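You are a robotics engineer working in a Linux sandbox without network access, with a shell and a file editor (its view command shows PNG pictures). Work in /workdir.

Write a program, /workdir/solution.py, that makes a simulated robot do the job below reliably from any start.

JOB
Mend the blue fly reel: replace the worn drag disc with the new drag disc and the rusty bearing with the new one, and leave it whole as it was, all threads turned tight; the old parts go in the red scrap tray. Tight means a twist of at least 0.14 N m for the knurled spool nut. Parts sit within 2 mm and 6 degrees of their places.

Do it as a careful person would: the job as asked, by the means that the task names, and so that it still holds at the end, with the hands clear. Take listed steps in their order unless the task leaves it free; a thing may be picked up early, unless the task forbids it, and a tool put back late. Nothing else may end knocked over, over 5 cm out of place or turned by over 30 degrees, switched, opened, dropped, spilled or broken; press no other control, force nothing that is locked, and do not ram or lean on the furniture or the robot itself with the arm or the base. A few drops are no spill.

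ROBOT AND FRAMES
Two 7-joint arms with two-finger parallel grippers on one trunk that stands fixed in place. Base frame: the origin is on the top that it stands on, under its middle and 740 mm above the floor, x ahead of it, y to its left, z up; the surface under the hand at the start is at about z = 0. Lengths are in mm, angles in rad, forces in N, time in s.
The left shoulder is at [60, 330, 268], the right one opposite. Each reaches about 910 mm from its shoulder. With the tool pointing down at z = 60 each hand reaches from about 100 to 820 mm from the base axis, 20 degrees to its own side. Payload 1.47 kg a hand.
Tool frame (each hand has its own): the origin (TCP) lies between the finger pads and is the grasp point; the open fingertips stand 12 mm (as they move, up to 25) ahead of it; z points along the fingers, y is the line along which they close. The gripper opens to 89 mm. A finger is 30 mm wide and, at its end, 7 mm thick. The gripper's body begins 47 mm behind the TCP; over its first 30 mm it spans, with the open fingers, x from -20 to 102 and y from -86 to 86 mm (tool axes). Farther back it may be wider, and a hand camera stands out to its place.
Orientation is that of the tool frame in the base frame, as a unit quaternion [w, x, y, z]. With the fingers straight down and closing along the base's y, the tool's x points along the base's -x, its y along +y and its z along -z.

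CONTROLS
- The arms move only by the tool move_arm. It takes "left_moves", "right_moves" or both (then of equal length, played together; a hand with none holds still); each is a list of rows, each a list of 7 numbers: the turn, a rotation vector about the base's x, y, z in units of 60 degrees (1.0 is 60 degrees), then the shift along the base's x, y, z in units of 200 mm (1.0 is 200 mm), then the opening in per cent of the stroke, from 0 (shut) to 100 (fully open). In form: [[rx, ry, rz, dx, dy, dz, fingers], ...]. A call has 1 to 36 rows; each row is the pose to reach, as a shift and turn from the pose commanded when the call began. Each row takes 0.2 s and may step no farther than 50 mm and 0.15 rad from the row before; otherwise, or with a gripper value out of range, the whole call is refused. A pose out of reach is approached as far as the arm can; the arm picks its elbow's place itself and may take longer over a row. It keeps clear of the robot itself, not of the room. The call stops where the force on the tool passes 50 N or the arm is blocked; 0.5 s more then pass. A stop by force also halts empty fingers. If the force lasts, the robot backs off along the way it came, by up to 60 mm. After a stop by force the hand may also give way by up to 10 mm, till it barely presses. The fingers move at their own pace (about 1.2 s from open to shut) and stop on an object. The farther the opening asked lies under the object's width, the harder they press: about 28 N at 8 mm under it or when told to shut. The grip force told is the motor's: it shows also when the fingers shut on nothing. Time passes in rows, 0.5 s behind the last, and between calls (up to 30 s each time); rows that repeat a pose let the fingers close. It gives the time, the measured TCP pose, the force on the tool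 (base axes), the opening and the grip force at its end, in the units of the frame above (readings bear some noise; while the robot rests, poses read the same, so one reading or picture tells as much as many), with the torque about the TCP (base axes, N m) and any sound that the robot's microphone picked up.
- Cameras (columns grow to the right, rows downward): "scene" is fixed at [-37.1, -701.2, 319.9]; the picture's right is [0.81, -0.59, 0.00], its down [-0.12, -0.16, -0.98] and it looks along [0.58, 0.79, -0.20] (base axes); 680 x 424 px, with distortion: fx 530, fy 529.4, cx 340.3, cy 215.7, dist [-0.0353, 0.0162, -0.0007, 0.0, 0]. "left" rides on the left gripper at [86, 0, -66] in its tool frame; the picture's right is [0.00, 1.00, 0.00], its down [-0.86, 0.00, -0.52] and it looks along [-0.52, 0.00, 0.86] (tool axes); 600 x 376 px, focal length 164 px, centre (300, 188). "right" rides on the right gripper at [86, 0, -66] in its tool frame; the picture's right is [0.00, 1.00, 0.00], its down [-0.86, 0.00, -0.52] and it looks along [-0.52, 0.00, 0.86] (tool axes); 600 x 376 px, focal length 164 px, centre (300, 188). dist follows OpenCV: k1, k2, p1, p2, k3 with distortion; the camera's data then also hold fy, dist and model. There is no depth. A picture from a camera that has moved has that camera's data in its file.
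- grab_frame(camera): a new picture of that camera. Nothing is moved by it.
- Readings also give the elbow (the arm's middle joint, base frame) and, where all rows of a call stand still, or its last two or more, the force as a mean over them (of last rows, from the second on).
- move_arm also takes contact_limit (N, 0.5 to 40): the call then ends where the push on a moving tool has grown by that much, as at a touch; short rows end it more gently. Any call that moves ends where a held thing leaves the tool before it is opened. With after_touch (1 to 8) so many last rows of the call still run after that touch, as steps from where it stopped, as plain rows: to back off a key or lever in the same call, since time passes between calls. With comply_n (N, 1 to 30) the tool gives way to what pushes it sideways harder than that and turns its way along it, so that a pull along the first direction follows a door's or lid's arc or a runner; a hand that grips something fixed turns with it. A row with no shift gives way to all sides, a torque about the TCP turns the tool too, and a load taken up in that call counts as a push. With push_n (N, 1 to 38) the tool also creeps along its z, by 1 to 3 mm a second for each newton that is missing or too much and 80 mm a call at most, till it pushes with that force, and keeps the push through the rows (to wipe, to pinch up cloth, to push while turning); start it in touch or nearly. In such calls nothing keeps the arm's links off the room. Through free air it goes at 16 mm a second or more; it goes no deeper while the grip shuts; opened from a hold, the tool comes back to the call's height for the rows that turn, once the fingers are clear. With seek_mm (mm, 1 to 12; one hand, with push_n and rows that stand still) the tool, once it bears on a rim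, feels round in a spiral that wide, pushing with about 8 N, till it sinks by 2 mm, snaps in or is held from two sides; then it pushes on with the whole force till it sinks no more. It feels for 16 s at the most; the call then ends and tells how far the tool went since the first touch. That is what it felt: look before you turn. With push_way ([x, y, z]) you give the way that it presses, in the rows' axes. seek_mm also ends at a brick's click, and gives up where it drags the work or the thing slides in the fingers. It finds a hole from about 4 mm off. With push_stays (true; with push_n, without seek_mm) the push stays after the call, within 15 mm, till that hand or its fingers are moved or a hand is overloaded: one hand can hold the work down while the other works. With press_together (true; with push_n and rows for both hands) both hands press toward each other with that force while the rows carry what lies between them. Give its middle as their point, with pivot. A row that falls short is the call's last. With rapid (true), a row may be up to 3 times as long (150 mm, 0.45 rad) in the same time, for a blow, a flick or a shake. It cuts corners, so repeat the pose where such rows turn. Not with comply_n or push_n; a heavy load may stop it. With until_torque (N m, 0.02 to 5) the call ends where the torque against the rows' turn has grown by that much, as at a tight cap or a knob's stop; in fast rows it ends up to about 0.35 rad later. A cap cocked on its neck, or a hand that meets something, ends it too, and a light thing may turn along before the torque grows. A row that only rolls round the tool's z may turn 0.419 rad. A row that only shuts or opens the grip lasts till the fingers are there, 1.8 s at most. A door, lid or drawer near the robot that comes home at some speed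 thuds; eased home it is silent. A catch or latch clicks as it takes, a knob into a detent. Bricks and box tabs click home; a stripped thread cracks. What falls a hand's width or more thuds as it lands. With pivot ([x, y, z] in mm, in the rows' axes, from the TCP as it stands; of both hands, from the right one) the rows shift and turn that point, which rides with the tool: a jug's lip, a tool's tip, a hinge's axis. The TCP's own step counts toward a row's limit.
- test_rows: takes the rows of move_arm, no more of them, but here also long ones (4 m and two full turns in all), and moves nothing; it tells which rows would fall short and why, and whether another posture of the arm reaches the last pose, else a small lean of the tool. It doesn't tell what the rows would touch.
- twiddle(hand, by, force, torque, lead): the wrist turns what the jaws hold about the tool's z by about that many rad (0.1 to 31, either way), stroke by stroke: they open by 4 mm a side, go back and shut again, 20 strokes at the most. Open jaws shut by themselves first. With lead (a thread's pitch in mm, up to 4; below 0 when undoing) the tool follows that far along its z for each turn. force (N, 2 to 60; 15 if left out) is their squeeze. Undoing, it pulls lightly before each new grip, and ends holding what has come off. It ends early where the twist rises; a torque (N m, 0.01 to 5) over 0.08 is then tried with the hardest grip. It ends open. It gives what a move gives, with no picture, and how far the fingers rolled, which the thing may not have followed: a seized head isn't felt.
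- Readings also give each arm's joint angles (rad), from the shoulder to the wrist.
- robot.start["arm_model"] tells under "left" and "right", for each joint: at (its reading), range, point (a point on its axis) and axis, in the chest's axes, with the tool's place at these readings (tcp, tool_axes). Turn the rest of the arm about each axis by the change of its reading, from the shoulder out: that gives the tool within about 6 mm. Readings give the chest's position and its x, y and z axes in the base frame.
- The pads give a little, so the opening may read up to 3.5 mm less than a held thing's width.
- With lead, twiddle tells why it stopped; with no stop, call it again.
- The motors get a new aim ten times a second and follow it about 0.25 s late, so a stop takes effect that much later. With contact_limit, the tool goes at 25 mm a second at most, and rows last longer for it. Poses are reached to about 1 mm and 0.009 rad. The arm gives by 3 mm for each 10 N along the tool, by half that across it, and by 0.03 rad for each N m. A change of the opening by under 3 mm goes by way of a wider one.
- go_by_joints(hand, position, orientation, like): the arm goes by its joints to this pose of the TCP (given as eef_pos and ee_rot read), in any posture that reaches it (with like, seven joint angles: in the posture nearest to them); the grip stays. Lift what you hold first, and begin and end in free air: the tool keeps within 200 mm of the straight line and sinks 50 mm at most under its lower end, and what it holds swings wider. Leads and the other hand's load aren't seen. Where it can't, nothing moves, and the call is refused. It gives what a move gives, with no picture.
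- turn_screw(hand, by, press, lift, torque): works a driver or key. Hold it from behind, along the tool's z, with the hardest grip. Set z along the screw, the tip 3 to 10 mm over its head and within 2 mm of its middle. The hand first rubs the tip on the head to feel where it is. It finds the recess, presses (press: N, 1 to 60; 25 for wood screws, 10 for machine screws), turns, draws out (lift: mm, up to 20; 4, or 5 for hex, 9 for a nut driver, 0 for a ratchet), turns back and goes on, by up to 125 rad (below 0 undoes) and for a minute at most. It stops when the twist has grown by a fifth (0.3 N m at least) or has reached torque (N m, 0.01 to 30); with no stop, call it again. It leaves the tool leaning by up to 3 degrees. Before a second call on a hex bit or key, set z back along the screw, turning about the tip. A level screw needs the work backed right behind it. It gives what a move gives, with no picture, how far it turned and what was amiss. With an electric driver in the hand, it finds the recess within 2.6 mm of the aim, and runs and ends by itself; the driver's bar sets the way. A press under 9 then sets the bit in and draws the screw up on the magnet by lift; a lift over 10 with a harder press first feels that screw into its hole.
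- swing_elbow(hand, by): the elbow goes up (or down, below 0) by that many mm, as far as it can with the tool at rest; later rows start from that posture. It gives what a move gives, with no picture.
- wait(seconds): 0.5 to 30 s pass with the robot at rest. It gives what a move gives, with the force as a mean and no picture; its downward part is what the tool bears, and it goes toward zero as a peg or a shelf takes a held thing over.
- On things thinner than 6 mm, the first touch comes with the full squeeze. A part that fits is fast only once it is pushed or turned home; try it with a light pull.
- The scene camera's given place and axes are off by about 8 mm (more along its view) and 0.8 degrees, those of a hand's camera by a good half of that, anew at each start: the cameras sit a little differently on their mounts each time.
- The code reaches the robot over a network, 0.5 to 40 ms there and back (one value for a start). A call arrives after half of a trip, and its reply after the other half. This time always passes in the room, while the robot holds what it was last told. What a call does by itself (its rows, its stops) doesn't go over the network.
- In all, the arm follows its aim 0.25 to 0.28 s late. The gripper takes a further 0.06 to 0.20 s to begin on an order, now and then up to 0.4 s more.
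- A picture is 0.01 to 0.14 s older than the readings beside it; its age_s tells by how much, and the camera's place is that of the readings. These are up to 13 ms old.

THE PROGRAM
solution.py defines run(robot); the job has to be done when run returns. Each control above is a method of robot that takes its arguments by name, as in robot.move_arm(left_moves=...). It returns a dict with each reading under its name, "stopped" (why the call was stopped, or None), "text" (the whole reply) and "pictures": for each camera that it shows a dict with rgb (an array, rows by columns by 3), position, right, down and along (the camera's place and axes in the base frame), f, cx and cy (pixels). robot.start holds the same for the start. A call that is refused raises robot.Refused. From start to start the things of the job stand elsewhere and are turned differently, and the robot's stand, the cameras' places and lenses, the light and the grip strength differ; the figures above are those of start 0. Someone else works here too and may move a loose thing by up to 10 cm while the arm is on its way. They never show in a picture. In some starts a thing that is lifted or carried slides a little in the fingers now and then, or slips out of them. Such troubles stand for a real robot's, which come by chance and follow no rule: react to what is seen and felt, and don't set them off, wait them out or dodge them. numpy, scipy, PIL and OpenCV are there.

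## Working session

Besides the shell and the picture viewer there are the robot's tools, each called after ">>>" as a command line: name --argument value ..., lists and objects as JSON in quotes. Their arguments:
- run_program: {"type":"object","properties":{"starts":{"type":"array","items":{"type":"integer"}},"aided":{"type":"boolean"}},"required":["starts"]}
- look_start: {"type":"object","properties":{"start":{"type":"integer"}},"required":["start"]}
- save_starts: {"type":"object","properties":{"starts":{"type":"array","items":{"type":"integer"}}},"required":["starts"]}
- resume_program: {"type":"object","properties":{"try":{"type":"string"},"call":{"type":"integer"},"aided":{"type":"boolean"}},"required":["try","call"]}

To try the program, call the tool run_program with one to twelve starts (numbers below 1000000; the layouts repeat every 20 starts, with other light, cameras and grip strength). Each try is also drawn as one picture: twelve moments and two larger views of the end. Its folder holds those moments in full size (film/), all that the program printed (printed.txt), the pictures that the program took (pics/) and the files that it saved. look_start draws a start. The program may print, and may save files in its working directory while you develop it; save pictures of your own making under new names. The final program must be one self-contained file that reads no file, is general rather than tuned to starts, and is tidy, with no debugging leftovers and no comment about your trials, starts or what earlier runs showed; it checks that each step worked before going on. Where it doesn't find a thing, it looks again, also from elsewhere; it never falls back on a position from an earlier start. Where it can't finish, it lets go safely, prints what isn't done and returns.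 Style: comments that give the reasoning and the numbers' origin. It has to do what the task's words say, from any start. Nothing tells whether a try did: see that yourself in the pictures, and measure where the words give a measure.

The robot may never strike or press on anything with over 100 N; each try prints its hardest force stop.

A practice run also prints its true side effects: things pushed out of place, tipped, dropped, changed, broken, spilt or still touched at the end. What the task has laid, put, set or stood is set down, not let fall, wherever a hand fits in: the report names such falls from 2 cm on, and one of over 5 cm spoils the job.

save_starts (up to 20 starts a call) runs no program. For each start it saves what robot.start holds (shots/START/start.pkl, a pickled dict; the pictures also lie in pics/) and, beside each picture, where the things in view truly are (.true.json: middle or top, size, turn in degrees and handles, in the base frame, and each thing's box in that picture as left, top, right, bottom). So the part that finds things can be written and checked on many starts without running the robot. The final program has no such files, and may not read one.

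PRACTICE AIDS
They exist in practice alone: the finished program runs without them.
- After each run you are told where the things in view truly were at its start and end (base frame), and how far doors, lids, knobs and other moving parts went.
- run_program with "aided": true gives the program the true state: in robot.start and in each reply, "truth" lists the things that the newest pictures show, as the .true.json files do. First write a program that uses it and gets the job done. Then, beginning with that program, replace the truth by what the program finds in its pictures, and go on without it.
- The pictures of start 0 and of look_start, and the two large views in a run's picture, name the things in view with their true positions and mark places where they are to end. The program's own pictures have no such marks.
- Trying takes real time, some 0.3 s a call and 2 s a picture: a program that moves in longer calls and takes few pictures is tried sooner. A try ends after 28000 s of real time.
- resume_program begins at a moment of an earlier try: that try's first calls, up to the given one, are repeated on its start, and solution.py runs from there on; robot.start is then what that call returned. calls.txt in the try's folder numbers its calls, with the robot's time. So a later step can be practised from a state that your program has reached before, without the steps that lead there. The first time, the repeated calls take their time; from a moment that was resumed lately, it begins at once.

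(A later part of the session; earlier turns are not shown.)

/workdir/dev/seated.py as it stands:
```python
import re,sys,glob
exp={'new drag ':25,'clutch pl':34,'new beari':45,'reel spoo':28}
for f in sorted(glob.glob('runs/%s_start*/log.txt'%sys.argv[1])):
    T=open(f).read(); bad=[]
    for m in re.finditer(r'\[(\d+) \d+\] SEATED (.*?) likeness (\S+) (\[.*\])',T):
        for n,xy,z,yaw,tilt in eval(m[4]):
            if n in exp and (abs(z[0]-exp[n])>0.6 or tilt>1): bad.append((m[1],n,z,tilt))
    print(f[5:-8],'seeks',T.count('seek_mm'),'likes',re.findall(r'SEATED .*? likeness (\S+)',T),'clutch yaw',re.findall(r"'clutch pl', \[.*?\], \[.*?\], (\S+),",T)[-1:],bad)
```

```bash
cd /workdir && cat src/50_table.py src/60_crew.py
```

```text
# ------------------------------------------------------------------------------------- the bench

def on_robot(xy):
    """Whether places lie on the feet of the trunk and the arms."""
    return (length(xy) < 55) | (np.hypot(xy[..., 0] - SHOULDER[0], np.abs(xy[..., 1]) - SHOULDER[1]) < 75)


class Bench:
    """What stands where.  Whatever was never seen as bare table and is no known low thing counts
    as being as tall as the leaflet, and beyond the table's edge there may be a wall."""
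    CELL = 5.0

    def __init__(self, parts):
        self.parts = parts
        self.reel = self.tray = None
        self.handle = 0.0         # the direction in which the spool's handle stood at first
        self.warmths = {}         # for each hand, how warm the table has looked in its pictures
        self.kept = {}            # places that are kept free, and for which part
        self.cells = grid(np.array([350.0, 0.0]), 750.0, self.CELL)
        self.bare = np.zeros(self.cells.shape[:2], bool)
        self.from_tall = self.from_edge = self.from_standing = np.zeros(self.bare.shape)

    def depth_in(self, region):
        return self.CELL * (ndimage.distance_transform_edt(region) - ndimage.distance_transform_edt(~region))

    def add(self, view):
        # Flat rays are left out, as a pixel covers too much table there, and so are those that
        # meet an arm, whose shaded white passes for table.
        camera = view.position
        usable = length(self.cells - camera[:2]) < 1.5 * camera[2]
        for y in (-SHOULDER[1], SHOULDER[1]):
            usable &= from_lines(np.array([SHOULDER[0], y]), camera[:2], self.cells) > 70
        # So does the leaflet's shaded back, but it is warmer by 0.1 to 0.25, the table by 0.04 at most.
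        if view.table.any():
            self.warmths.setdefault(view.hand, []).append(np.median(view.warmth[view.table]))
            table = view.table & (view.warmth < np.median(self.warmths[view.hand]) + 0.07)
            self.bare |= usable & (view.sample(table, at_height(self.cells, 0.0)) > 0.5)
        self.redraw()

    def redraw(self):
        """A patch that has not shown as table is low if it is a mere speck, or if it is small and
        at a known thing, which shades and hides it.  One that stands alone may be a bottle."""
        away = np.full(self.bare.shape, np.inf)
        if self.reel:
            away = board_distance(self.reel, self.cells) - 20
        if self.tray:
            away = np.minimum(away, self.tray.box_distance(self.cells, TRAY_HALF) - 15)
        labels, _ = ndimage.label(~self.bare & (away >= 0))
        sizes = self.CELL * np.sqrt(np.bincount(labels.ravel()))[labels]

        def patches_at(region):
            return np.isin(labels, labels[region]) & (sizes < 80)

        for part in self.parts:
            if part.xy is not None:
                self.bare |= patches_at(length(self.cells - part.xy) < part.radius)
        low = self.bare | (away < 0) | (sizes < 17) | patches_at((away < 15) | on_robot(self.cells))
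        self.from_tall = self.depth_in(low & ~on_robot(self.cells))
        if low.any():
            hull = cv2.convexHull(cv2.findNonZero(np.uint8(low)))
            self.from_edge = self.depth_in(cv2.fillConvexPoly(np.uint8(low), hull, 1) > 0)
        # What is unseen beside and behind the robot, or at the rim of the view, is merely hidden.
        self.from_standing = self.depth_in(low | (self.from_edge < 50) | (self.cells[..., 0] < SHOULDER[0] + 110))

    def level_at(self, xy):
        """The height of what a loose part would lie on at these places."""
        level = np.zeros(xy.shape[:-1])
        if self.tray:
            level[self.tray.box_distance(xy, TRAY_HALF) < 0] = TRAY_FLOOR
        if self.reel:
            level[board_distance(self.reel, xy) < 0] = BOARD_TOP
        return level

    def seat(self, part):
        part.xy, part.level, part.on_spindle = self.reel.xy, part.seat, True

    def in_tray(self, part):
        return part.level == TRAY_FLOOR and self.tray.box_distance(part.xy, TRAY_HALF) < -part.radius

    def lookup(self, field, xy):
        index = np.clip(np.round((xy - self.cells[0, 0]) / self.CELL).astype(int), 0, len(field) - 1)
        return field[index[..., 0], index[..., 1]]

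    def things(self, xy, but):
        """For each thing on the table, its level distance from the places and its height."""
        things = [(self.lookup(self.from_tall, xy), LEAFLET_TOP), (self.lookup(self.from_edge, xy), np.inf)]
        if self.reel and "reel" not in but:
            things += [(board_distance(self.reel, xy), BOARD_TOP),
                       (self.reel.box_distance(xy, (65.0, 50.0), (15.0, 0.0)), REEL_TOP)]     # with its block
        if self.tray:
            things.append((np.abs(self.tray.box_distance(xy, TRAY_HALF) + 3) - 3, TRAY_RIM))
        return things + [(length(xy - part.xy) - part.radius, part.level + 1.25 * part.height) for part in self.parts
                         if part not in but and part.xy is not None and not part.on_spindle]

    def solids(self, xy, but):
        """The same with the table itself, and with the reel piece by piece."""
        out, box = length(xy - self.reel.xy), self.reel.box_distance
        solids = [(np.full(out.shape, -np.inf), 0.0), (self.tray.box_distance(xy, TRAY_HALF), TRAY_FLOOR),
                  (board_distance(self.reel, xy), BOARD_TOP), (out - SPINDLE_RADIUS, SPINDLE_TOP),
                  (out - FRAME_RADIUS, FRAME_FLOOR), (np.maximum(out - FRAME_RADIUS, FRAME_INSIDE - out), FRAME_TOP),
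                  (box(xy, (13.0, 45.0), (70.0, 0.0)), 50.0), (box(xy, (5.0, 7.0), (54.0, 0.0)), 46.0)]   # block, stem
        for part in self.parts:
            if part is not but:
                solids += [(length(xy - part.xy) - tube.outer, part.level + tube.top) for tube in part.tubes]
            if part is not but and part.radius > HANDLE_ORBIT:
                handle = part.xy + HANDLE_ORBIT * unit(self.handle + part.yaw)
                solids.append((length(xy - handle) - HANDLE_WIDTH / 2, part.level + HANDLE_TOP - part.seat))
        return self.things(xy, [*self.parts, "reel"]) + solids

    def relief(self, xy, but, within=0.0):
        """The height of what a part could rest on at the places, or within a distance of them."""
        return np.max([top * (distance < within) for distance, top in self.solids(xy, but) if top < LEAFLET_TOP], 0)

    def clearance(self, points, but):
        """For each point, how far it is beside or above the nearest thing."""
        return np.min([np.maximum(distance, points[..., 2] - top) for distance, top in self.solids(points[..., :2], but)], 0)

    def room(self, points, but):
        """For each point, the level distance to the nearest thing that stands as high as it."""
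        return np.min([np.where(points[..., 2] < 1.1 * top, distance, np.inf)
                       for distance, top in self.things(points[..., :2], but)], 0)

    def headroom(self, points, but):
        """How far the points could sink together before one met a thing under it or close by."""
        tops = np.max([np.where(distance < 12, top, 0.0) for distance, top in self.things(points[..., :2], but)], 0)
        return (points[..., 2] - tops).min()

    def room_for_hand(self, pose, gap, held):
        """The least room round the hand, leaving aside what it is reaching for."""
        under = [part for part in self.parts if part.xy is not None and length(part.xy - pose.xy) < 2]
        under += ["reel"] if self.reel and length(pose.xy - self.reel.xy) < FRAME_RADIUS else []
        return min(self.room(hand_outline(pose, gap), [held, *under]).min(), 100.0)

    def room_for_arm(self, points):
        """The room round points in an arm, which only the tall things and the wall come near.
        That is behind the reel's block, where the table ends, and leaves room for the shoulders."""
        xy = points[..., :2]
        room = np.maximum(self.lookup(self.from_standing, xy), points[..., 2] - LEAFLET_TOP)
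        if self.reel:
            back = unit(self.reel.yaw)
            room = np.minimum(room, (self.cells[self.bare] @ back).max(initial=SHOULDER[1] + 140) - xy @ back)
        return room - ARM_RADIUS

    def spots(self, part, strain):
        """Some places to lay a part down, best first: near the reel, in easy reach ahead of the
        robot, with room for the fingers, and for the whole hand there and on the way there."""
        xy = self.cells[::2, ::2][self.bare[::2, ::2]]
        beside = self.room(at_height(xy, 0.0), [part]) - part.radius
        for other, spot in self.kept.items():
            if other is not part:
                beside = np.minimum(beside, length(xy - spot) - other.radius - part.radius)
        needed = 20 if part.width > part.radius / 1.5 else 10       # the fingers stay inside the spool's rim
        way = self.lookup(self.from_tall, np.linspace(xy, self.reel.xy, 12))
        shortfalls = ((5, 2 * needed - beside), (30, needed - beside), (2, 110 - way[0]), (20, 70 - way[0]),
                      (5, 65 - way.min(0)), (3, 170 - length(xy)), (2, 80 - xy[:, 0]))
        xy, spots = xy[np.argsort(length(xy - self.reel.xy) + strain(xy) + penalty(shortfalls))], []
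        while len(xy) and len(spots) < 6:
            spots.append(xy[0])
            xy = xy[length(xy - xy[0]) > 60]
        return spots


# ------------------------------------------------------------------------ getting about and looking

def prefer(direction, weight):
    """A cost of headings that grows with their angle from a direction."""
    return lambda heading: weight * abs(wrap(heading - direction))


class Crew:
    """The two hands.  One works at a time, while the other waits high up."""

    def __init__(self, robot, bench):
        readings = dict(robot.start)
        self.hands = [Hand(robot, side, readings) for side in ("right", "left")]
        self.hand, self.bench = self.hands[0], bench
        self.held = None          # the part in the fingers
        self.hang = 0.0           # how far its underside is below the TCP
        self.held_lean = 0.0      # the hand's lean at which that part is level
        self.seen = []            # the loose things in the newest picture
        self.tried = []           # the poses in which it has reached for a part in vain
        self.empty = []           # the places where that part only seemed to be
        self.start_views = [View(robot.start["pictures"][hand.side], hand) for hand in self.hands
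                            if hand.side in robot.start["pictures"]]

    @property
    def travel_height(self):
        return OVER_REEL + (self.hang if self.held else tip_length(20.0))

    def least_height(self, pose):
        """A part is carried just clear of what is under it, so that it stays upright if it falls."""
        if not self.held:
            return self.travel_height
        rim = at_height(pose.xy + self.held.radius * rays(16), pose.z - self.hang)
        spare = self.bench.headroom(np.vstack([rim, hand_outline(pose, self.hand.gap)]), [self.held])
        return min(pose.z - spare + CLEARANCE, self.travel_height)

    def best_hand(self, *places):
        """The working hand, unless the other one is clearly better placed."""
        return min(self.hands, key=lambda hand: sum(map(hand.strain, places)) + 60 * (hand is not self.hand))

    def use(self, hand):
        if hand is not self.hand or hand.winding > 1.7:
            self.rest()
            self.hand = hand

    def rest(self):
        """Parks the working hand.  Up there the arm has room to take its plain posture again."""
        pose = self.hand.rest_pose()
        self.approach(pose.xy, pose.z, cost=prefer(pose.heading, 100))
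        if self.hand.winding > 0.75:
            self.hand.unwind()

    def rise(self):
        """Straight up till the hand can travel, gently while something may still be in the way."""
        hand, part, start = self.hand, self.held, self.hand.pose
        top = self.least_height(start)
        for _ in range(3):
            if hand.pose.z > top - 3 or hand.go(start.at(top), step=10, contact_limit=15):
                return
            if part and hand.read("ft_force")[2] < -20:       # what is caught fast is not torn loose
                hand.go(start, step=3, contact_limit=30)
                part.on_spindle = length(start.xy - self.bench.reel.xy) < FINGER_HALF
                self.release()
                raise Setback(f"the {part.name} does not come free")

    def stances(self, xy, z, low, shift, headings, cost):
        """Poses over a place, best first: with room round the hand down to the height low, the
        wrist not near its stop, and no more turning or leaning than needed."""
        hand, rated = self.hand, []
        azimuth = hand.azimuth(xy)
        for heading in [azimuth, *np.radians(np.arange(0, 360, 15))] if headings is None else headings:
            tcp = xy - shift * unit(heading)
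            leans = [self.held_lean] if self.held else hand.leans(tcp, z)
            for lean, wrist in product(leans, wrap(heading - azimuth) + np.array([-2 * np.pi, 0, 2 * np.pi])):
                # A lean only helps along the arm; the elbow helps the wrist a little past its stop.
                along = lean * np.cos(wrist)
                if abs(wrist) < (1.0 if lean else 3.6) and hand.ceiling(tcp, along) >= z:
                    pose = Pose(tcp, z, azimuth + wrist, lean)
                    room = self.bench.room_for_hand(pose.at(low), hand.opening, self.held)
                    shortfalls = ((3, 30 - room), (100, abs(wrist) - 2.6), (60 if lean else 3, abs(wrist)),
                                  (500, np.sqrt(abs(lean))), (5, abs(pose.heading - hand.pose.heading)),
                                  (0.2, hand.strain(tcp)), (10, ARM_FOLD + 40 - hand.wrist_reach(tcp, along)))
                    rated.append((penalty(shortfalls) + cost(heading), pose))
        return [pose for _, pose in sorted(rated, key=lambda pair: pair[0])]

    def routes(self, goal):
        """Paths to a pose, best first: direct, drawn in towards the shoulder, or over everything."""
        hand, start = self.hand, self.hand.pose
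        if self.held:
            start = start.at(max(start.z, self.travel_height))

        def drawn_in(pose, reach, z, wrist=None):
            azimuth = hand.azimuth(pose.xy)
            xy = hand.shoulder + min(reach, hand.distance(pose.xy)) * unit(azimuth)
            return Pose(xy, z, pose.heading if wrist is None else azimuth + wrist, *hand.leans(xy, z)[:1])

        def vias(*how):
            return [drawn_in(start, *how), drawn_in(goal, *how)]

        def toll(path, rooms):            # what slips out low over bare table is easy to pick up again
            places = np.array([pose.position for pose in path])
            sag, risk = max(450 - hand.forearms(path)[-1, 0, 2], 0), 0.0
            if self.held:
                over_things = self.bench.relief(places[:, :2], self.held, self.held.radius + 10) > 0
                risk = 6 * over_things.sum() + places[:, 2].max()
            return len(path) + np.maximum(20 - rooms, 0).sum() + sag / 5 + risk

        def straightened(pose):           # turning with a strong lean would flip the wrist over
            lean = self.held_lean if self.held else drawn_in(pose, np.inf, pose.z).lean
            return pose._replace(lean=lean) if abs(lean - pose.lean) > 0.2 else pose

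        first, last = straightened(start), straightened(goal)
        nearer, top = min(hand.distance(start.xy), hand.distance(goal.xy)), max(start.z, goal.z)
        options = [[], [first._replace(heading=goal.heading)], [last._replace(heading=start.heading)],
                   vias(np.inf, top), *(vias(max(nearer - k, 250), top) for k in (0, 80, 160)),
                   vias(600, max(top, OVER_LEAFLET))]
        if self.held:                     # with the camera ahead or behind, the hand gets through narrow places
            options += [vias(reach, top, wrist) for reach in (nearer, 245, 210) for wrist in (-1.5, 1.5)]
        paths = [hand.path(start, first, *option, last, goal) for option in options]
        rated = sorted(((path, self.room_along(path)) for path in paths), key=lambda pair: toll(*pair))
        enough = min(10, max(rooms.min() for _, rooms in rated) - 5)
        paths = [path for path, rooms in rated if rooms.min() >= enough]
        return (self.lowered(start, path) for path in paths) if self.held else paths

    def lowered(self, start, path):
        """A path as low as a held part may go."""
        poses = [start, *self.hand.path(start, *path, step=19)]
        heights = [pose.z if pose.z > self.travel_height + 5 else self.least_height(pose) for pose in poses]
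        return self.hand.path(self.hand.pose, *map(Pose.at, poses, ndimage.maximum_filter1d(heights, 3)), step=30)

    def approach(self, xy, z=None, low=None, shift=0.0, headings=None, cost=lambda heading: 0.0):
        """Brings the hand over a place, in a pose from which it can go straight down to low.
        With a shift, the point over the place lies that far from the tool towards the camera."""
        z = z or self.travel_height
        self.rise()
        goal = self.get_over([pose.at(low or z) for pose in self.stances(xy, z, low or z, shift, headings, cost)], z)
        if goal is None:
            self.hand.barred.append(xy)
            raise OutOfReach(f"the {self.hand.side} hand cannot get to {np.round(xy)}")
        return goal.at(z)

    def get_over(self, goals, z, backed_out=False):
        """Brings the hand to the height z over the first of the poses that the arm can go down to."""
        hand = self.hand
        hand.raise_elbow()
        for goal in goals:
            for path in self.routes(goal.at(z)):
                whole = path + hand.path(goal.at(z), goal)
                objection = hand.test(whole)
                if not objection and self.arm_is_clear(whole):
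                    self.travel(path)
                    return goal
                if "no clear posture" in objection:
                    break
            if not backed_out and ("(row 1:" in objection or "(row 2:" in objection):
                self.back_out()
                return self.get_over(goals, z, backed_out=True)
        return None

    def arm_is_clear(self, path):
        """Whether the arm keeps off all things along a path, or at least gets no nearer to them."""
        rooms = self.bench.room_for_arm(self.hand.forearms([self.hand.pose, *path]))
        return rooms.min() > min(8, rooms[0].min() - 3)

    def back_out(self):
        """If even the first step falls short, the arm is hemmed in by the robot itself or is at
        its joints' ends.  It shifts to where it is freer, and stands upright there."""
        hand, start = self.hand, self.hand.pose
        rated = []
        for way in (*140 * rays(12), *70 * rays(12)):
            end = start._replace(xy=start.xy + way, z=max(start.z, self.travel_height))
            path = hand.path(start, end, end._replace(lean=self.held_lean if self.held else 0.0), step=20)
            rooms = np.minimum(self.room_along(path), 20)
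            if rooms.min() > min(rooms[0] - 20, 5):
                rated.append((10 * rooms[2:].min() - hand.strain(end.xy) - hand.crowding(end.wrist), path))
        for _, path in sorted(rated, key=lambda pair: -pair[0]):
            if f"{len(path)} (row" not in hand.test(path):        # only the last row has to be in reach
                hand.play(path, contact_limit=10)
                return self.check_hold()

    def room_along(self, path):
        return np.array([self.bench.room_for_hand(pose, self.hand.opening, self.held) for pose in path])

    def travel(self, path):
        """Follows a path, feeling its way if it is not known to be clear."""
        arrived = self.hand.play(path, **({} if self.room_along(path).min() > 5 else {"contact_limit": 10}))
        self.check_hold()
        if not arrived:
            raise Setback(f"the {self.hand.side} hand was held up on its way")

    def check_hold(self):
        """The fingers are told to shut 10 mm or more under a part's width, and do so if it is gone."""
        if self.held and self.hand.gap < max(self.hand.opening + 5, 0.8):
            part, self.held = self.held, None
            part.xy, part.yaw = self.hand.pose.xy, part.yaw + self.hand.pose.heading
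            raise Setback(f"the {part.name} has left the fingers")

    def lower(self, goal):
        """Takes the open fingers down round a part; a touch on the way means that they missed."""
        hand = self.hand
        self.tried.append(goal)
        hand.go(goal.at(hand.pose.z))
        for above in (14.0, 1.0):
            z = goal.z + above
            if hand.pose.z > z + 2 and not hand.go(goal.at(z), step=3, contact_limit=6) and hand.pose.z > z + 3:
                raise Setback("the fingers met something on their way down")
            hand.settle(goal.at(z - 1), tolerance=0.6 if above < 2 else 1.5)
        if length(hand.position - goal.position) > 4:
            raise Setback("the fingers do not get down")

    def lift(self, part, hang, lean):
        self.held, self.hang, self.held_lean, part.on_spindle = part, hang, lean, False
        part.yaw -= self.hand.pose.heading      # while it is held, its turn counts from the hand's
        self.rise()
        self.check_hold()
        self.tried, self.empty = [], []

    def release(self, middle=None):
        """Opens a little and draws back: along the fingers if they lean, and then up.  Fingers that
        stand off the middle of a part on the spindle would drag its edge up with them."""
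        part, hand, pose = self.held, self.hand, self.hand.pose
        part.yaw = wrap(part.yaw + pose.heading)
        hand.set_gap(hand.gap + 8)
        self.held = None
        if middle is not None:
            hand.settle(hand.pose._replace(xy=middle), tolerance=1.0)
        if abs(pose.lean) > 0.2:
            back = pose.position - pose.rotation.apply([0, 0, 45])
            hand.go(pose._replace(xy=back[:2], z=back[2]), step=10, contact_limit=10)
        self.rise()

    def set_down(self, pose, doubt=6):
        """Lowers the held part till it bears, and lets go unless that is far above the pose."""
        part, hand = self.held, self.hand
        if hand.go(pose.at(pose.z + doubt), step=5, contact_limit=4):
            hand.go(pose.at(pose.z - 20), step=1.5, contact_limit=3)
        self.check_hold()
        if hand.pose.z > pose.z + doubt + 2:
            raise Setback(f"the {part.name} met something on its way down")
        part.xy = hand.pose.xy + tip_length(hand.gap) * np.sin(pose.lean) * unit(pose.heading)
        part.level = float(self.bench.level_at(part.xy))
        self.release()

    def look(self, view=None, lost=None):
        """Takes a picture and notes where it shows the tray and the parts that lie in it or on
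        the table.  Unless a part is lost, it can only have been moved by about 100 mm."""
        bench, view = self.bench, view or self.hand.look()
        tray = spot_tray(view)
        bench.tray = tray or bench.tray
        bench.add(view)
        rated = []
        for part in bench.parts:
            if part.on_spindle or part is self.held:
                continue
            for merit, foot in spot_part(view, part, bench.level_at):
                moved = 100.0 if part.xy is None or part is lost else length(foot[:2] - part.xy)
                if moved < 130 and foot[2] <= TRAY_FLOOR:
                    rated.append((merit + 0.25 * (moved < 20), part, foot))
        self.seen = []
        for merit, part, foot in sorted(rated, key=lambda found: -found[0]):
            taken = any(other is part or length(other.foot - foot) < other.radius for other in self.seen)
            if merit > 0.55 and not taken and not on_robot(foot[:2]):       # other shapes stay under 0.5
                part.xy, part.level = foot[:2], foot[2]
                self.seen.append(part)
        self.seen += ["tray"] if tray else []
        return view

    def sweep(self, near=None, lost=None):
        """Takes one picture after another: from both sides of a place, then all over the table."""
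        bench, places = self.bench, []
        if near is not None:
            z = 230.0 if bench.lookup(bench.from_tall, near) > 60 else OVER_LEAFLET
            hand = self.hand if self.held else self.best_hand(near)
            places += [(hand, near, z, turn) for turn in (1.5, -1.5)]
        for hand in sorted(self.hands, key=lambda hand: hand is not self.hand)[:1 if self.held else 2]:
            for reach, azimuth in ((330, 0.9), (330, 0.2), (600, 0.6), (600, 0.0), (400, -0.7)):
                xy = hand.shoulder + reach * unit(-hand.sign * azimuth)
                if bench.lookup(bench.from_edge, xy) > 120:
                    places.append((hand, xy, OVER_LEAFLET, 0.0))
        for hand, xy, z, turn in places:
            self.use(hand)
            try:
                self.approach(xy, z, shift=50.0, cost=prefer(hand.azimuth(xy) + turn, 60))
            except Setback:
                continue
            yield self.look(lost=lost)

    def search(self, thing, last=None):
        """Looks for the tray or a part till a picture shows it."""
        if not any(thing in self.seen for _ in self.sweep(last, thing)):
            raise Setback(f"the {getattr(thing, 'name', thing)} does not show on the table")

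    def find_reel(self):
        """Brings both hands to rest, and looks for the reel on the way and then from nearer by."""
        found = [spot_reel(self.look(view)) for view in self.start_views]
        for hand in self.hands:           # up first: the hands may start close to each other
            hand.go(hand.pose.at(min(hand.rest_pose().z, hand.ceiling(hand.pose.xy))))
        for hand in sorted(self.hands, key=lambda hand: -hand.sign * hand.position[1]):
            self.hand = hand
            self.rest()
            found.append(spot_reel(self.look()))
        merit, place = best(found)
        views = self.sweep(place.xy if merit > 0.15 else None)
        while merit < 0.3:                # even from high up, a third of the board's edge shows sharply
            view = next(views, None)
            if view is None:
                raise GiveUp("the reel is nowhere to be seen")
            merit, place = spot_reel(view)
        self.bench.reel = place
        self.bench.redraw()

    def measure_reel(self):
        """Calibrates the working hand's camera and the reel's place from three sides or more."""
        hand, views = self.hand, []
        for turn, z, shift in ((0.0, 170, 40), (2.1, 115, 0), (-2.1, 115, 0), (-1.0, 130, 0), (1.0, 130, 0)):
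            xy = self.bench.reel.xy
            try:
                self.approach(xy, z, shift=shift, cost=prefer(hand.azimuth(xy) + turn, 200))
            except Setback:
                continue
            views.append(self.look())
            place, fitting = calibrate(hand, views, self.bench.reel)
            if fitting > 68:              # of 128 points, of which the reel hides up to a third
                self.bench.reel = place
                if len(views) >= 3:
                    return views[0]
            else:
                hand.mount = np.zeros(6)
                merit, place = spot_reel(views.pop())
                self.bench.reel = place if merit > 0.3 else self.bench.reel
        raise GiveUp("the reel cannot be measured")
```

```bash
cd /workdir && cat src/65_rescue.py
```

```text
# ------------------------------------------------------------------------- getting a part back

def landing(part, upright):
    """Given the lean at which a held part would be upright: the lean at which to let go of it, and
    how much is then left to do.  If it cannot be turned far enough to topple the right way, it is
    stood on its edge for a second go, or else laid upside down where there is more room."""
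    tilts = np.abs(wrap(upright - LEANS, np.pi if part.either_way else 2 * np.pi))
    topples = tilts < np.arctan2(part.radius, part.face / 2) - 0.14
    left = np.where(topples, tilts, np.minimum(2 + 6 * np.abs(tilts - 1.53), 4 + np.pi - tilts)) + 0.4 * np.abs(LEANS)
    return LEANS[left.argmin()], left.min()


def body_distance(part, lie, points):
    """How far points are outside a part."""
    along = (points - lie.middle) @ lie.axis
    out, up = length(points - lie.middle - along[..., None] * lie.axis), along + part.face / 2
    return np.min([np.max([tube.inner - out, out - tube.outer, tube.bottom - up, up - tube.top], 0)
                   for tube in part.tubes], 0)


def pinches(part, lie):
    """The ways in which level fingers can close on a part: across a solid piece, on the wall of a
    hollow one, or on both faces.  Each is a heading, a width, and points halfway between the pads."""
    for heading, tube in product(angle_of(lie.axis) + np.radians(np.arange(0, 360, 15)), part.tubes):
        across = at_height(unit(heading + np.pi / 2), 0.0)
        width = tube.outer - np.sqrt(tube.inner ** 2 - FINGER_HALF ** 2) if tube.inner else 2 * tube.outer
        line = lie.middle + np.outer(np.linspace(tube.bottom, tube.top, 5) - part.face / 2, lie.axis)
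        if abs(across @ lie.axis) < 0.3 and width < STROKE - 10:
            for aside in {tube.outer - width / 2, width / 2 - tube.outer}:
                yield heading, width, line + aside * across
        elif abs(across @ lie.axis) > 0.85 and abs(lie.axis[:2] @ unit(heading)) < 0.1 and tube.outer >= part.radius:
            upward = directions([0, 0, 1] - lie.axis[2] * lie.axis)
            yield heading, tube.top - tube.bottom, line[2] + np.outer(tube.outer - np.linspace(2, 9, 5), upward)


def opening_for(width):
    """Narrow, as there may be little room; but a thin piece may stand askew between the fingers."""
    return max(width + 6, 18.0)


class Grip(NamedTuple):
    merit: float
    pose: Pose
    width: float
    end_lean: float           # the lean at which to let go


class Rescuer(Crew):
    """A part that has slipped may lie anywhere and anyhow: in the frame, on edge, upside down.  It
    is brought to free table and turned upright by gripping it with one lean and letting go with
    another, so that the job can go on from there."""

    def inspect(self, part, xy, reach):
        """Fits the part to pictures from all round a place, steep and slanting ones by turns.  In
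        few pictures nearly anything can pass for it, so these count for less."""
        self.use(self.best_hand(xy))
        hand, views, z = self.hand, [], max(self.travel_height, SPINDLE_TOP + 2 * part.radius)
        hand.go(hand.pose.at(max(z, hand.pose.z)), step=20, contact_limit=20)
        hand.set_gap(STROKE)
        for turn, outs in zip(np.linspace(-2.6, 2.6, 6), ((70, 0), (140, 20)) * 3):
            direction = hand.azimuth(xy) + turn
            poses = [pose for out in outs for pose in
                     self.stances(xy + out * unit(direction), z, z, CAMERA_OUT, None, prefer(direction, 200))[:4]]
            if self.get_over([pose for pose in poses if self.bench.room_for_hand(pose, STROKE, part) > 15], z):
                views.append(hand.look())
        views = [view for view in views if view.shows(at_height(xy, BOARD_TOP))] or [hand.look()]
        lie = find_lie(views, part, xy, reach, self.bench, self.empty)
        return lie._replace(merit=lie.merit - 0.6 / len(views) ** 2)

    def locate(self, part):
        """Looks closely where the part was lost, then wherever a view from high up suggests."""
        found, visited = [], []

        def places():
            yield part.xy, 100
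            guesses = []
            for view in self.sweep(part.xy, part):
                if part in self.seen:
                    yield part.xy, 40
                guesses.append(find_lie([view], part, view.position[:2], 0.9 * view.position[2], self.bench, visited))
            yield from ((guess.middle[:2], 40) for guess in sorted(guesses, key=lambda lie: -lie.merit)[:5])

        for xy, reach in places():
            if all(length(xy - place) > 25 for place in visited):
                visited.append(xy)
                found.append(self.inspect(part, xy, reach))
                if found[-1].merit > SURE_LIE / 2 and length(found[-1].middle[:2] - xy) > 45:
                    found[-1] = self.inspect(part, found[-1].middle[:2], 30)
                if found[-1].merit > SURE_LIE:
                    break
        if best(found).merit < SURE_LIE / 2:
            raise GiveUp(f"the {part.name} is nowhere to be seen")
        return best(found)

    def awkwardness(self, pose):
        """The wrist's turn and reach are limited, and it flips over where the tool leans out past
        the forearm."""
        wrist = pose.heading - self.hand.azimuth(pose.xy)
        return penalty(((5, abs(pose.lean)), (70, pose.lean * np.cos(wrist) - 0.25), (10, abs(wrist) - 2.3),
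                        (0.15, self.hand.crowding(pose.wrist)), (0.3, self.hand.distance(pose.wrist) - 600)))

    def leeway(self, part, lie, points):
        """The least room between points of the hand and either the part or any other thing."""
        return np.minimum(self.bench.clearance(points, part), body_distance(part, lie, points)).min(-1)

    def grips(self, part, lie):
        """Ways to take the part as it lies, best first: well on the pads, with room round the
        hand on its way down, turning it as far upright as may be, and unlike those tried before."""
        def merit_of(leeway):
            return -penalty(((6 + 8 * len(self.tried), 3 - leeway), (80, 0.7 - leeway)))

        azimuth, grips = self.hand.azimuth(lie.middle[:2]), []
        on_pads = np.array([(x, 0, -depth) for x in range(-18, 19, 3) for depth in (-4, 0, 3, 6, 10)])
        way_down = np.outer(np.arange(0, 20, 2.0), [0, 0, 1])[:, None]
        for (heading, width, line), lean in product(pinches(part, lie), (*LEANS[2::5], LEANS[-1])):
            pose = Pose(np.zeros(2), 0.0, azimuth + wrap(heading - azimuth), lean)
            axes, tip = pose.rotation.as_matrix(), tip_length(width)
            fingers, outline = finger_outline(pose, opening_for(width)), hand_outline(pose, opening_for(width))
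            end_lean, left = landing(part, lean + np.arctan2(lie.axis[:2] @ unit(heading), lie.axis[2]))
            askew = abs(axes[:, 1] @ lie.axis)
            if askew > 0.5:               # held by its faces, it can only be stood on its edge
                end_lean, left, askew = 0.0, 2.0, 0.3 * abs(lie.axis[2])
            tcps = line.mean(0) - (on_pads + [0, 0, tip]) @ axes.T
            x, _, z = ((line - tcps[:, None]) @ axes).T
            hold = np.clip((np.minimum(FINGER_HALF - np.abs(x), tip - z) + 3) / 8, 0, 1).mean(0)
            merits = -penalty(((40, 1 - hold), (150, 0.5 - hold)))
            merits -= 0.3 * np.abs(on_pads[:, 0] + 10 * np.sin(end_lean))       # near the corner that ends lowest
            shut = self.bench.clearance(tcps[:, None] + finger_outline(pose, width), part).min(-1)
            merits -= penalty([(60, -shut)])                                     # they would shut on something else
            k = (merits + merit_of(self.leeway(part, lie, tcps[:, None] + fingers))).argmax()
            pose = pose._replace(xy=tcps[k, :2], z=tcps[k, 2])
            tried = sum(length(other.position - pose.position) < 15 and abs(other.heading - pose.heading) < 0.4
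                        for other in self.tried)
            merit = merits[k] + merit_of(self.leeway(part, lie, tcps[k] + outline + way_down).min())
            merit -= 25 * left + 35 * tried + 40 * askew + self.awkwardness(pose)
            grips.append(Grip(merit, pose, width, end_lean))
        return sorted(grips, key=lambda grip: -grip.merit)

    def seize(self, part, lie):
        """Closes the fingers on the part by the best grip that the arm gets to, and gives that.
        Under a merit of -300 they would be 3 mm inside something."""
        hand, grips = self.hand, [grip for grip in self.grips(part, lie)[:40] if grip.merit > -300]
        pose = self.get_over([grip.pose for grip in grips], max(self.travel_height + 5, lie.middle[2] + part.radius + 45))
        if pose is None:
            hand.barred.append(part.xy)
            raise Setback(f"the {hand.side} hand cannot get at the {part.name}")
        grip = next(grip for grip in grips if grip.pose is pose)
        hand.set_gap(opening_for(grip.width))
        self.lower(pose)
        hand.set_gap(grip.width - 13)
        if not -6 < hand.gap - grip.width < 3 or hand.gap < 0.8:
            hand.set_gap(opening_for(grip.width))
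            self.empty += [part.xy] if lie.merit < SURE_LIE else []
            raise Setback(f"the fingers did not close on the {part.name}")
        return grip

    def salvage(self, part, lie):
        """Takes the part as it lies and sets it down on free table, as near upright as it gets."""
        self.use(self.best_hand(part.xy))
        hand = self.hand
        _, pose, width, end_lean = self.seize(part, lie)
        rims = np.vstack([lie.middle + tube.outer * spokes(lie.axis, 24) + (z - part.face / 2) * lie.axis
                          for tube in part.tubes for z in (tube.bottom, tube.top)])
        load = pose.rotation.inv().apply(np.vstack([rims, hand_outline(pose, width)]) - pose.position)
        inward = self.bench.reel.xy - part.xy
        overlap = length(rims[rims[:, 2] < FRAME_TOP - 6, :2] - self.bench.reel.xy).max(initial=0) - FRAME_INSIDE + 2
        if length(inward) < FRAME_INSIDE and overlap > 0:       # it would catch under the frame's top ring
            hand.go(pose._replace(xy=pose.xy + overlap * directions(inward), z=pose.z + 2), step=2, contact_limit=5)

        def hang(lean):
            return -pose._replace(lean=lean).rotation.apply(load)[:, 2].min()

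        def merit(goal):
            return (min(self.bench.room_for_hand(goal, width, part), 30) - 0.1 * length(goal.xy - spots[0])
                    - 0.05 * hand.strain(goal.xy) - self.awkwardness(goal) - abs(goal.heading - pose.heading))

        self.lift(part, max(hang(share * lean) for share in (0, 0.3, 0.6, 1) for lean in (pose.lean, end_lean)), 0.0)
        spots = self.bench.spots(part, hand.strain)
        goals = [Pose(xy, hang(end_lean), hand.azimuth(xy) + turn, end_lean)
                 for xy in spots for turn in np.arange(-2.5, 2.6, 0.5)]
        goal = self.get_over(sorted(goals, key=merit, reverse=True), self.travel_height)
        if goal is None:
            raise Setback(f"there is no room to turn the {part.name} over")
        self.set_down(goal, doubt=12)

    def hindrance(self, part, lie):
        """The part to move first if a small one has no good grip: the top of the stack if it lies
        between that and the frame, or else its neighbour on the table."""
        in_frame = length(part.xy - self.bench.reel.xy) < FRAME_INSIDE and lie.middle[2] < FRAME_FLOOR + 15
        near = [other for other in self.bench.parts if other is not part and (
            in_frame if other.on_spindle else other.level == 0 and length(other.xy - part.xy) < other.radius + 24)]
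        if near and part.radius < 15 and self.grips(part, lie)[0].merit < -90 + 40 * len(self.tried):
            return max(near, key=lambda other: (other.on_spindle, other.seat))
        return None

    def retrieve(self, part):
        """Goes on till the part lies flat on its seat, on the table or in the tray, with room for
        the fingers; or gives another part that has to be moved first."""
        for _ in range(6):
            lie = self.locate(part)
            part.xy, part.level = lie.middle[:2], lie.middle[2] - part.face / 2
            floor = min(float(self.bench.level_at(part.xy)), TRAY_FLOOR)
            upright = (abs(lie.axis[2]) if part.either_way else lie.axis[2]) > 0.9
            flat = upright and part.level - part.radius * length(lie.axis[:2]) < floor + 3.5
            free = self.bench.room(at_height(part.xy, floor), [part]) > max(part.width / 2 + 10, part.radius)
            if flat and free and len(self.tried) < 2:
                part.level = floor
                return None
            if upright and length(part.foot - at_height(self.bench.reel.xy, part.seat)) < 3.5 and len(self.tried) < 2:
                self.bench.seat(part)
                return None
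            if hindrance := self.hindrance(part, lie):
                return hindrance
            self.salvage(part, lie)
        raise Setback(f"the {part.name} does not stay upright")
```

```bash
cd /workdir && cat src/70_job.py; python dev/seated.py 039 2>&1 | tail -30
```

```text
# --------------------------------------------------------------------------------------- the job

class Repair(Rescuer):
    """The handling of the parts."""

    def __init__(self, robot):
        parts = reel_parts()
        super().__init__(robot, Bench(parts))
        self.nut, self.spool, self.old_bearing, self.clutch, self.old_disc, self.disc, self.bearing = parts
        self.stack = [self.disc, self.clutch, self.bearing, self.spool, self.nut]

    def survey(self):
        """Finds everything before the reel is opened."""
        self.find_reel()
        self.use(max(self.hands, key=lambda hand: hand.strain(self.bench.reel.xy) + hand.sign))
        self.measure_reel()
        self.use(next(hand for hand in self.hands if hand is not self.hand))
        view = self.measure_reel()
        for part in self.bench.parts:
            if part.on_spindle:
                self.bench.seat(part)
            elif part.xy is None:
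                self.search(part)
        self.bench.handle = spool_turn(view, self.spool)
        if not self.bench.tray:
            self.search("tray")
        self.bench.kept[self.spool] = self.best_spot(self.spool)        # it needs the most room

    def best_spot(self, part):
        return self.bench.spots(part, lambda xy: np.minimum(*(hand.strain(xy) for hand in self.hands)))[0]

    def grip_cost(self, part, blind):
        """Prefers a grip from which the wrist can turn the part the way it sits in the reel, for
        the spool one with the fingers on either side of its handle's direction, and a heading
        unlike those from which the camera has failed to see the part."""
        azimuth = self.hand.azimuth(self.bench.reel.xy)

        def cost(heading):
            wrist = abs(wrap(heading - part.yaw - azimuth, part.period)) if part.period else 0.0
            beside_handle = abs(np.sin(heading - self.bench.handle - part.yaw)) if part is self.spool else 0.0
            return (150 * max(0.0, wrist - 1.6) + 40 * beside_handle
                    + 100 * sum(abs(wrap(heading - other)) < 0.9 for other in blind))
        return cost

    def measure_turn(self, part):
        """The disc's steel hub shows its square only when seen from straight above."""
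        self.approach(part.xy, shift=CAMERA_OUT - 15)
        view = self.look()
        if part in self.seen:
            part.yaw = square_turn(view, part) - self.bench.reel.yaw
        return part in self.seen and length(part.xy - view.position[:2]) < 45

    def sight(self, part, blind):
        """Brings the fingers over a part, and gives that pose if a picture shows it still there."""
        self.rise()
        self.hand.set_gap(part.width + (8 if part.on_spindle else 14))
        if part is self.disc and not part.on_spindle and not self.measure_turn(part):
            return None
        before = part.xy
        pose = self.approach(part.xy, low=part.level + part.grip_height + tip_length(part.width),
                             cost=self.grip_cost(part, blind))
        view = self.look()
        if part is self.spool and part in self.seen:
            part.yaw = wrap(spool_turn(view, part) - self.bench.handle)
        if part.on_spindle or part in self.seen and length(part.xy - before) < (3 if part.period else 6):
            return pose._replace(xy=part.xy)
        return None

    def hover(self, part):
        """Follows a part, with either hand, till it is under the fingers."""
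        blind = []
        for _ in range(7):
            self.use(self.best_hand(part.xy, *self.destination(part)))
            with suppress(OutOfReach):
                if pose := self.sight(part, blind):
                    return pose
                if part not in self.seen:
                    blind.append(self.hand.pose.heading)
                    self.search(part, part.xy)
        raise Setback(f"no hand gets over the {part.name}")

    def destination(self, part):
        """The places to which the hand may have to take a part."""
        if part in (self.old_bearing, self.old_disc):
            return self.bench.tray.to_base([(-40, 0), (40, 0)])
        return [self.best_spot(part) if part.on_spindle else self.bench.reel.xy]

    def pick(self, part):
        """Grips a part and lifts it.  Tells whether it is in the middle of upright fingers."""
        pose = self.hover(part)
        hand, tip = self.hand, tip_length(part.width)

        def grip(aside):
            tips = part.foot + [0, 0, part.grip_height + (FINGER_HALF - abs(aside)) * np.sin(abs(pose.lean))]
            tcp = tips - pose.rotation.apply([-aside, 0, tip])
            return pose._replace(xy=tcp[:2], z=tcp[2])

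        # Leaning fingers take the part near their lower corner, and upright ones stand aside if
        # something is in the way.
        aside = np.clip(60 * pose.lean, -10, 10) or max(
            (0, 5, -5, 10, -10), key=lambda aside: min(self.bench.room_for_hand(grip(aside), hand.gap, part), 4))
        pose = grip(aside)
        self.lower(pose)
        if part is self.nut and part.on_spindle:
            hang = hand.pose.z - part.level
            self.unscrew()
        else:
            hand.set_gap(part.width - 10)
            hang = hand.pose.z - part.level
        if abs(hand.gap - part.width) > 3:
            hand.set_gap(part.width + 8)
            part.on_spindle = False
            raise Setback(f"the fingers did not close on the {part.name}")
        self.lift(part, hang, pose.lean)
        return aside == 0

    def unscrew(self):
        hand = self.hand
        for _ in range(6):                      # about six turns, and a call manages two and a half
            before = hand.pose.z
            reply = hand.call("twiddle", hand=hand.side, by=-31, force=25, lead=-THREAD_PITCH, torque=0.5)
            self.nut.level = min(self.nut.level + hand.pose.z - before, SPINDLE_TOP)
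            if "come off" in (reply["stopped"] or "") or hand.gap < self.nut.width / 2:
                hand.set_gap(self.nut.width - 10)
                return
            hand.opening = hand.gap
        raise Setback("the spool nut does not come off")

    def lay_aside(self):
        """Lays the held part on free table."""
        for spot in self.bench.spots(self.held, self.hand.strain):
            try:
                pose = self.approach(spot, low=self.hang)
                return self.set_down(pose.at(self.hang))
            except Setback:
                if not self.held:
                    raise
        raise GiveUp(f"there is no place to lay the {self.held.name} down")

    def shift(self, part):
        self.pick(part)
        self.lay_aside()

    def put_aside(self, part):
        if part.on_spindle or part.level > 0:
            self.shift(part)

    def look_at_tray(self):
        for _ in range(4):
            tray = self.bench.tray
            self.approach(tray.xy, shift=30.0, cost=lambda heading: 50 * abs(np.cos(heading - tray.yaw)))
            self.look()
            if "tray" not in self.seen:
                self.search("tray", tray.xy)
            elif length(self.bench.tray.xy - tray.xy) < 30:
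                return
        raise Setback("the tray does not stay in view")

    def scrap(self, part):
        """Sets an old part down in the tray: the disc in one half, the bearing in the other, with
        the fingers opening along the tray's length."""
        self.pick(part)
        self.look_at_tray()
        tray = self.bench.tray
        spots = [tray.to_base([side * (17 if part is self.old_disc else 34), 0]) for side in (-1, 1)]
        other = self.old_bearing if part is self.old_disc else self.old_disc
        spot = max(spots, key=lambda xy: length(xy - other.xy) if other in self.seen else -self.hand.strain(xy))
        pose = self.approach(spot, low=TRAY_FLOOR + self.hang, cost=lambda heading: 50 * abs(np.cos(heading - tray.yaw)))
        self.set_down(pose.at(TRAY_FLOOR + self.hang))
        self.look_at_tray()
        if part not in self.seen or not self.bench.in_tray(part):
            raise Setback(f"the {part.name} does not show in the tray")

    def present(self, part, wrist=None):
        """Fetches a part and holds it just over the spindle, turned as it sits in the reel, or
        with the wrist wound back by a given angle."""
        for lower in self.stack[:self.stack.index(part)]:
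            if not lower.on_spindle:            # it had to come off again
                self.insist(self.fit, lower)
        if not self.pick(part):                 # an awkward grip is changed on free table
            self.lay_aside()
            self.pick(part)
        hand, xy = self.hand, self.bench.reel.xy
        expected = hand.position - [0, 0, self.hang]
        offset = (fit_part(hand.look(), part, expected, 12.0) - expected)[:2] @ unit(hand.pose.heading)
        self.check_hold()
        if abs(offset) > 3.5:
            raise Setback(f"the {part.name} sits {abs(offset):.0f} mm off in the fingers")
        headings = np.arange(0, 6.2, part.period) - part.yaw if part.period else None
        cost = prefer(hand.azimuth(xy) + (wrist or 0), 100 if wrist else 0)
        pose = self.approach(xy, low=part.seat + self.hang, shift=offset / 2, headings=headings, cost=cost)
        pose = pose.at(SPINDLE_TOP + 3 + self.hang)
        if hand.go(pose, step=4, contact_limit=4):
            hand.settle(pose)
        self.check_hold()
        return pose

    def check_seated(self, part):
        self.bench.seat(part)
        self.hand.set_gap(STROKE)
        view = self.look()
        foot = fit_part(view, part, part.foot, 2.0)
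        if likeness(view, part, foot, slice(2, 8)) < 0.4:      # the spindle hides some of it
            part.on_spindle = False
            raise Setback(f"the {part.name} does not show in its place")
        return view

    def push_on(self, level):
        """Pushes the held part down the spindle, feeling for the hole if it bears above a level.
        Feeling round with a part that is home would only work it out of the fingers.  It may have
        slid in them by a few mm, while any step that it could catch on is 9 mm high or more."""
        hand, seeks, before = self.hand, 0, np.inf
        while (above := hand.pose.z - self.hang - level) > 2.5 + 1.5 * seeks:
            if before - above > 1:              # in free air it creeps about 2 mm a row
                hand.press(5, rows=min(int(above / 2) + 7, 36))
            elif seeks < 2:
                hand.press(5, seek_mm=4)
                seeks += 1
            else:
                return False
            self.check_hold()
            before = above
        return True

    def fit(self, part):
        """Puts a part on the spindle; the height at which it bears tells that it is home.  A disc
        that rests on top of its square seat is tried a little turned.  Any other part may be
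        resting on one that sits askew, so that one is taken off again too."""
        pose, hand = self.present(part), self.hand
        for turn in (0, 5, -5, 11, -11) if part is self.disc else (0,):
            if turn:
                hand.go(pose._replace(z=hand.pose.z + 3, heading=pose.heading + np.radians(turn)), step=3)
            if self.push_on(part.seat):
                self.release(pose.xy)
                return self.check_seated(part)
        self.lay_aside()
        for lower in self.stack[:self.stack.index(part)][-1:]:
            self.insist(self.put_aside, lower)
        raise Setback(f"the {part.name} does not go down to its seat")

    def start_thread(self, nut):
        """Gives the nut half a turn under a light push, so that it stays when the fingers first
        open, and tries it with a light pull."""
        self.present(nut, wrist=1.4)
        hand = self.hand
        hand.press(6, rows=4)
        self.check_hold()
        before = hand.pose.heading
        hand.press(6, turn=-2.9, rows=10, until_torque=0.12)
        hand.nudge((0, 0, 4.5))                 # the arm gives: 2 mm undo the push, the rest pull with 7 N
        pull = -hand.call("wait", seconds=0.5)[f"{hand.side}_ft_force"][2]
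        hand.nudge((0, 0, -2.5))
        self.check_hold()
        if pull < 2:
            hand.press(2, turn=before - hand.pose.heading + 0.3, rows=10)
            raise Setback("the spool nut has not taken the thread")
        self.held, nut.on_spindle, nut.xy, nut.level = None, True, self.bench.reel.xy, SPINDLE_TOP - 1
        hand.set_gap(nut.width + 8)

    def screw_on(self, nut):
        """Runs the nut down and tightens it.  The turns that this takes tell that it is home."""
        if nut.on_spindle:
            self.put_aside(nut)
        self.start_thread(nut)
        hand = self.hand
        for _ in range(5):
            # The fingers are kept high on the nut, or they would push the spool's handle round.
            hand.settle(hand.pose._replace(xy=nut.xy, z=nut.level + 3.7 + tip_length(nut.width)))
            reply = hand.call("twiddle", hand=hand.side, by=31, force=20, lead=THREAD_PITCH, torque=NUT_TORQUE)
            hand.opening = hand.gap
            nut.level = max(nut.level - THREAD_PITCH * reply["fingers rolled"] / (2 * np.pi), nut.seat)
            if reply["stopped"]:
                break
        nut.on_spindle = hand.gap > nut.width / 2
        self.rise()
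        if "torque asked" not in (reply["stopped"] or "") or nut.level > nut.seat + 1.5:
            raise Setback(f"the spool nut did not run down and tighten ({reply['stopped']})")

    def turn_back(self, spool):
        """The spool runs free, so if it has been turned, its handle is led back loosely."""
        hand = self.hand
        for _ in range(3):
            self.approach(spool.xy, shift=CAMERA_OUT - 15)
            now = spool_turn(self.look(), spool)
            error = wrap(now - self.bench.handle)
            if abs(error) < np.radians(4):
                return
            hand.set_gap(HANDLE_WIDTH + 14)
            z = SPOOL_FACE + 12 + tip_length(HANDLE_WIDTH)
            pose = self.approach(spool.xy + HANDLE_ORBIT * unit(now), low=z, headings=(now, now + np.pi))
            self.lower(pose.at(z))
            hand.set_gap(HANDLE_WIDTH)
            turns = np.linspace(0, -np.clip(error, -1.2, 1.2), int(abs(error) / 0.05) + 2)[1:]
            hand.play([Pose(spool.xy + HANDLE_ORBIT * unit(now + turn), z, pose.heading + turn) for turn in turns],
                      contact_limit=4)
            hand.set_gap(HANDLE_WIDTH + 14)
        raise GiveUp("the spool's handle does not stay where it stood")

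    def recover(self, part):
        """Frees the hand after a setback and finds the part again."""
        hand = self.hand
        self.rise()
        if hand.winding > 1.7 and hand.go(hand.pose.at(OVER_LEAFLET + 50), step=20, contact_limit=10):
            hand.unwind()
        if self.held:
            self.lay_aside()
        elif not part.on_spindle:
            for _ in self.stack:
                hindrance = self.retrieve(part)
                if not hindrance:
                    break
                self.tried = []
                self.insist(self.shift, hindrance)

    def insist(self, step, part):
        for attempt in range(10):
            try:
                if attempt:
                    self.recover(part)
                return step(part)
            except Setback as setback:
                print(f"Trying again: {setback}.")
        raise GiveUp(f"no attempt with the {part.name} worked")

    def steps(self):
        return [("take off the", self.put_aside, self.nut), ("take off the", self.put_aside, self.spool),
                ("scrap the", self.scrap, self.old_bearing), ("take off the", self.put_aside, self.clutch),
                ("scrap the", self.scrap, self.old_disc), ("fit the", self.fit, self.disc),
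                ("fit the", self.fit, self.clutch), ("fit the", self.fit, self.bearing),
                ("fit the", self.fit, self.spool), ("tighten the", self.screw_on, self.nut),
                ("turn back the", self.turn_back, self.spool)]


def run(robot):
    repair = Repair(robot)
    steps = repair.steps()
    try:
        repair.survey()
        while steps:
            repair.insist(*steps[0][1:])
            steps.pop(0)
        print("The reel is mended and the old parts are in the tray.")
    except (GiveUp, Setback, robot.Refused) as reason:
        print(f"Stopped: {reason}. Not done: {', '.join(f'{verb} {part.name}' for verb, _, part in steps)}.")
    try:
        if repair.held:
            repair.lay_aside()
        repair.rest()
    except (GiveUp, Setback, robot.Refused) as reason:
        print(f"The hand could not be cleared: {reason}.")
039_start347 seeks 0 likes ['0.85', '0.91', '0.83', '0.98'] clutch yaw ['0.0'] []
039_start360 seeks 0 likes ['0.95', '0.89', '0.86', '0.84'] clutch yaw ['-90.0'] []
039_start361 seeks 0 likes ['0.93', '0.98', '0.59', '0.90'] clutch yaw ['-90.0'] []
039_start364 seeks 0 likes ['1.00', '0.94', '0.76', '0.91'] clutch yaw ['-90.0'] []
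039_start365 seeks 1 likes ['0.94', '0.89', '0.98', '0.82'] clutch yaw ['-90.0'] []
039_start368 seeks 1 likes ['0.97', '0.83', '0.75', '0.95'] clutch yaw ['-90.0'] []
039_start370 seeks 0 likes ['0.96', '0.81', '0.86', '0.83'] clutch yaw ['-90.0'] []
039_start371 seeks 0 likes ['0.90', '0.96', '0.79', '0.86'] clutch yaw ['-90.0'] []
039_start372 seeks 0 likes ['0.83', '0.92', '0.88', '0.76'] clutch yaw ['-90.0'] []
039_start373 seeks 0 likes ['0.93', '0.80', '0.83', '0.94'] clutch yaw ['-90.0'] []
039_start374 seeks 0 likes ['0.85', '0.83', '0.90', '0.82'] clutch yaw ['-90.0'] []
039_start377 seeks 0 likes ['0.99', '0.84', '0.86', '0.90'] clutch yaw ['-90.0'] []
```

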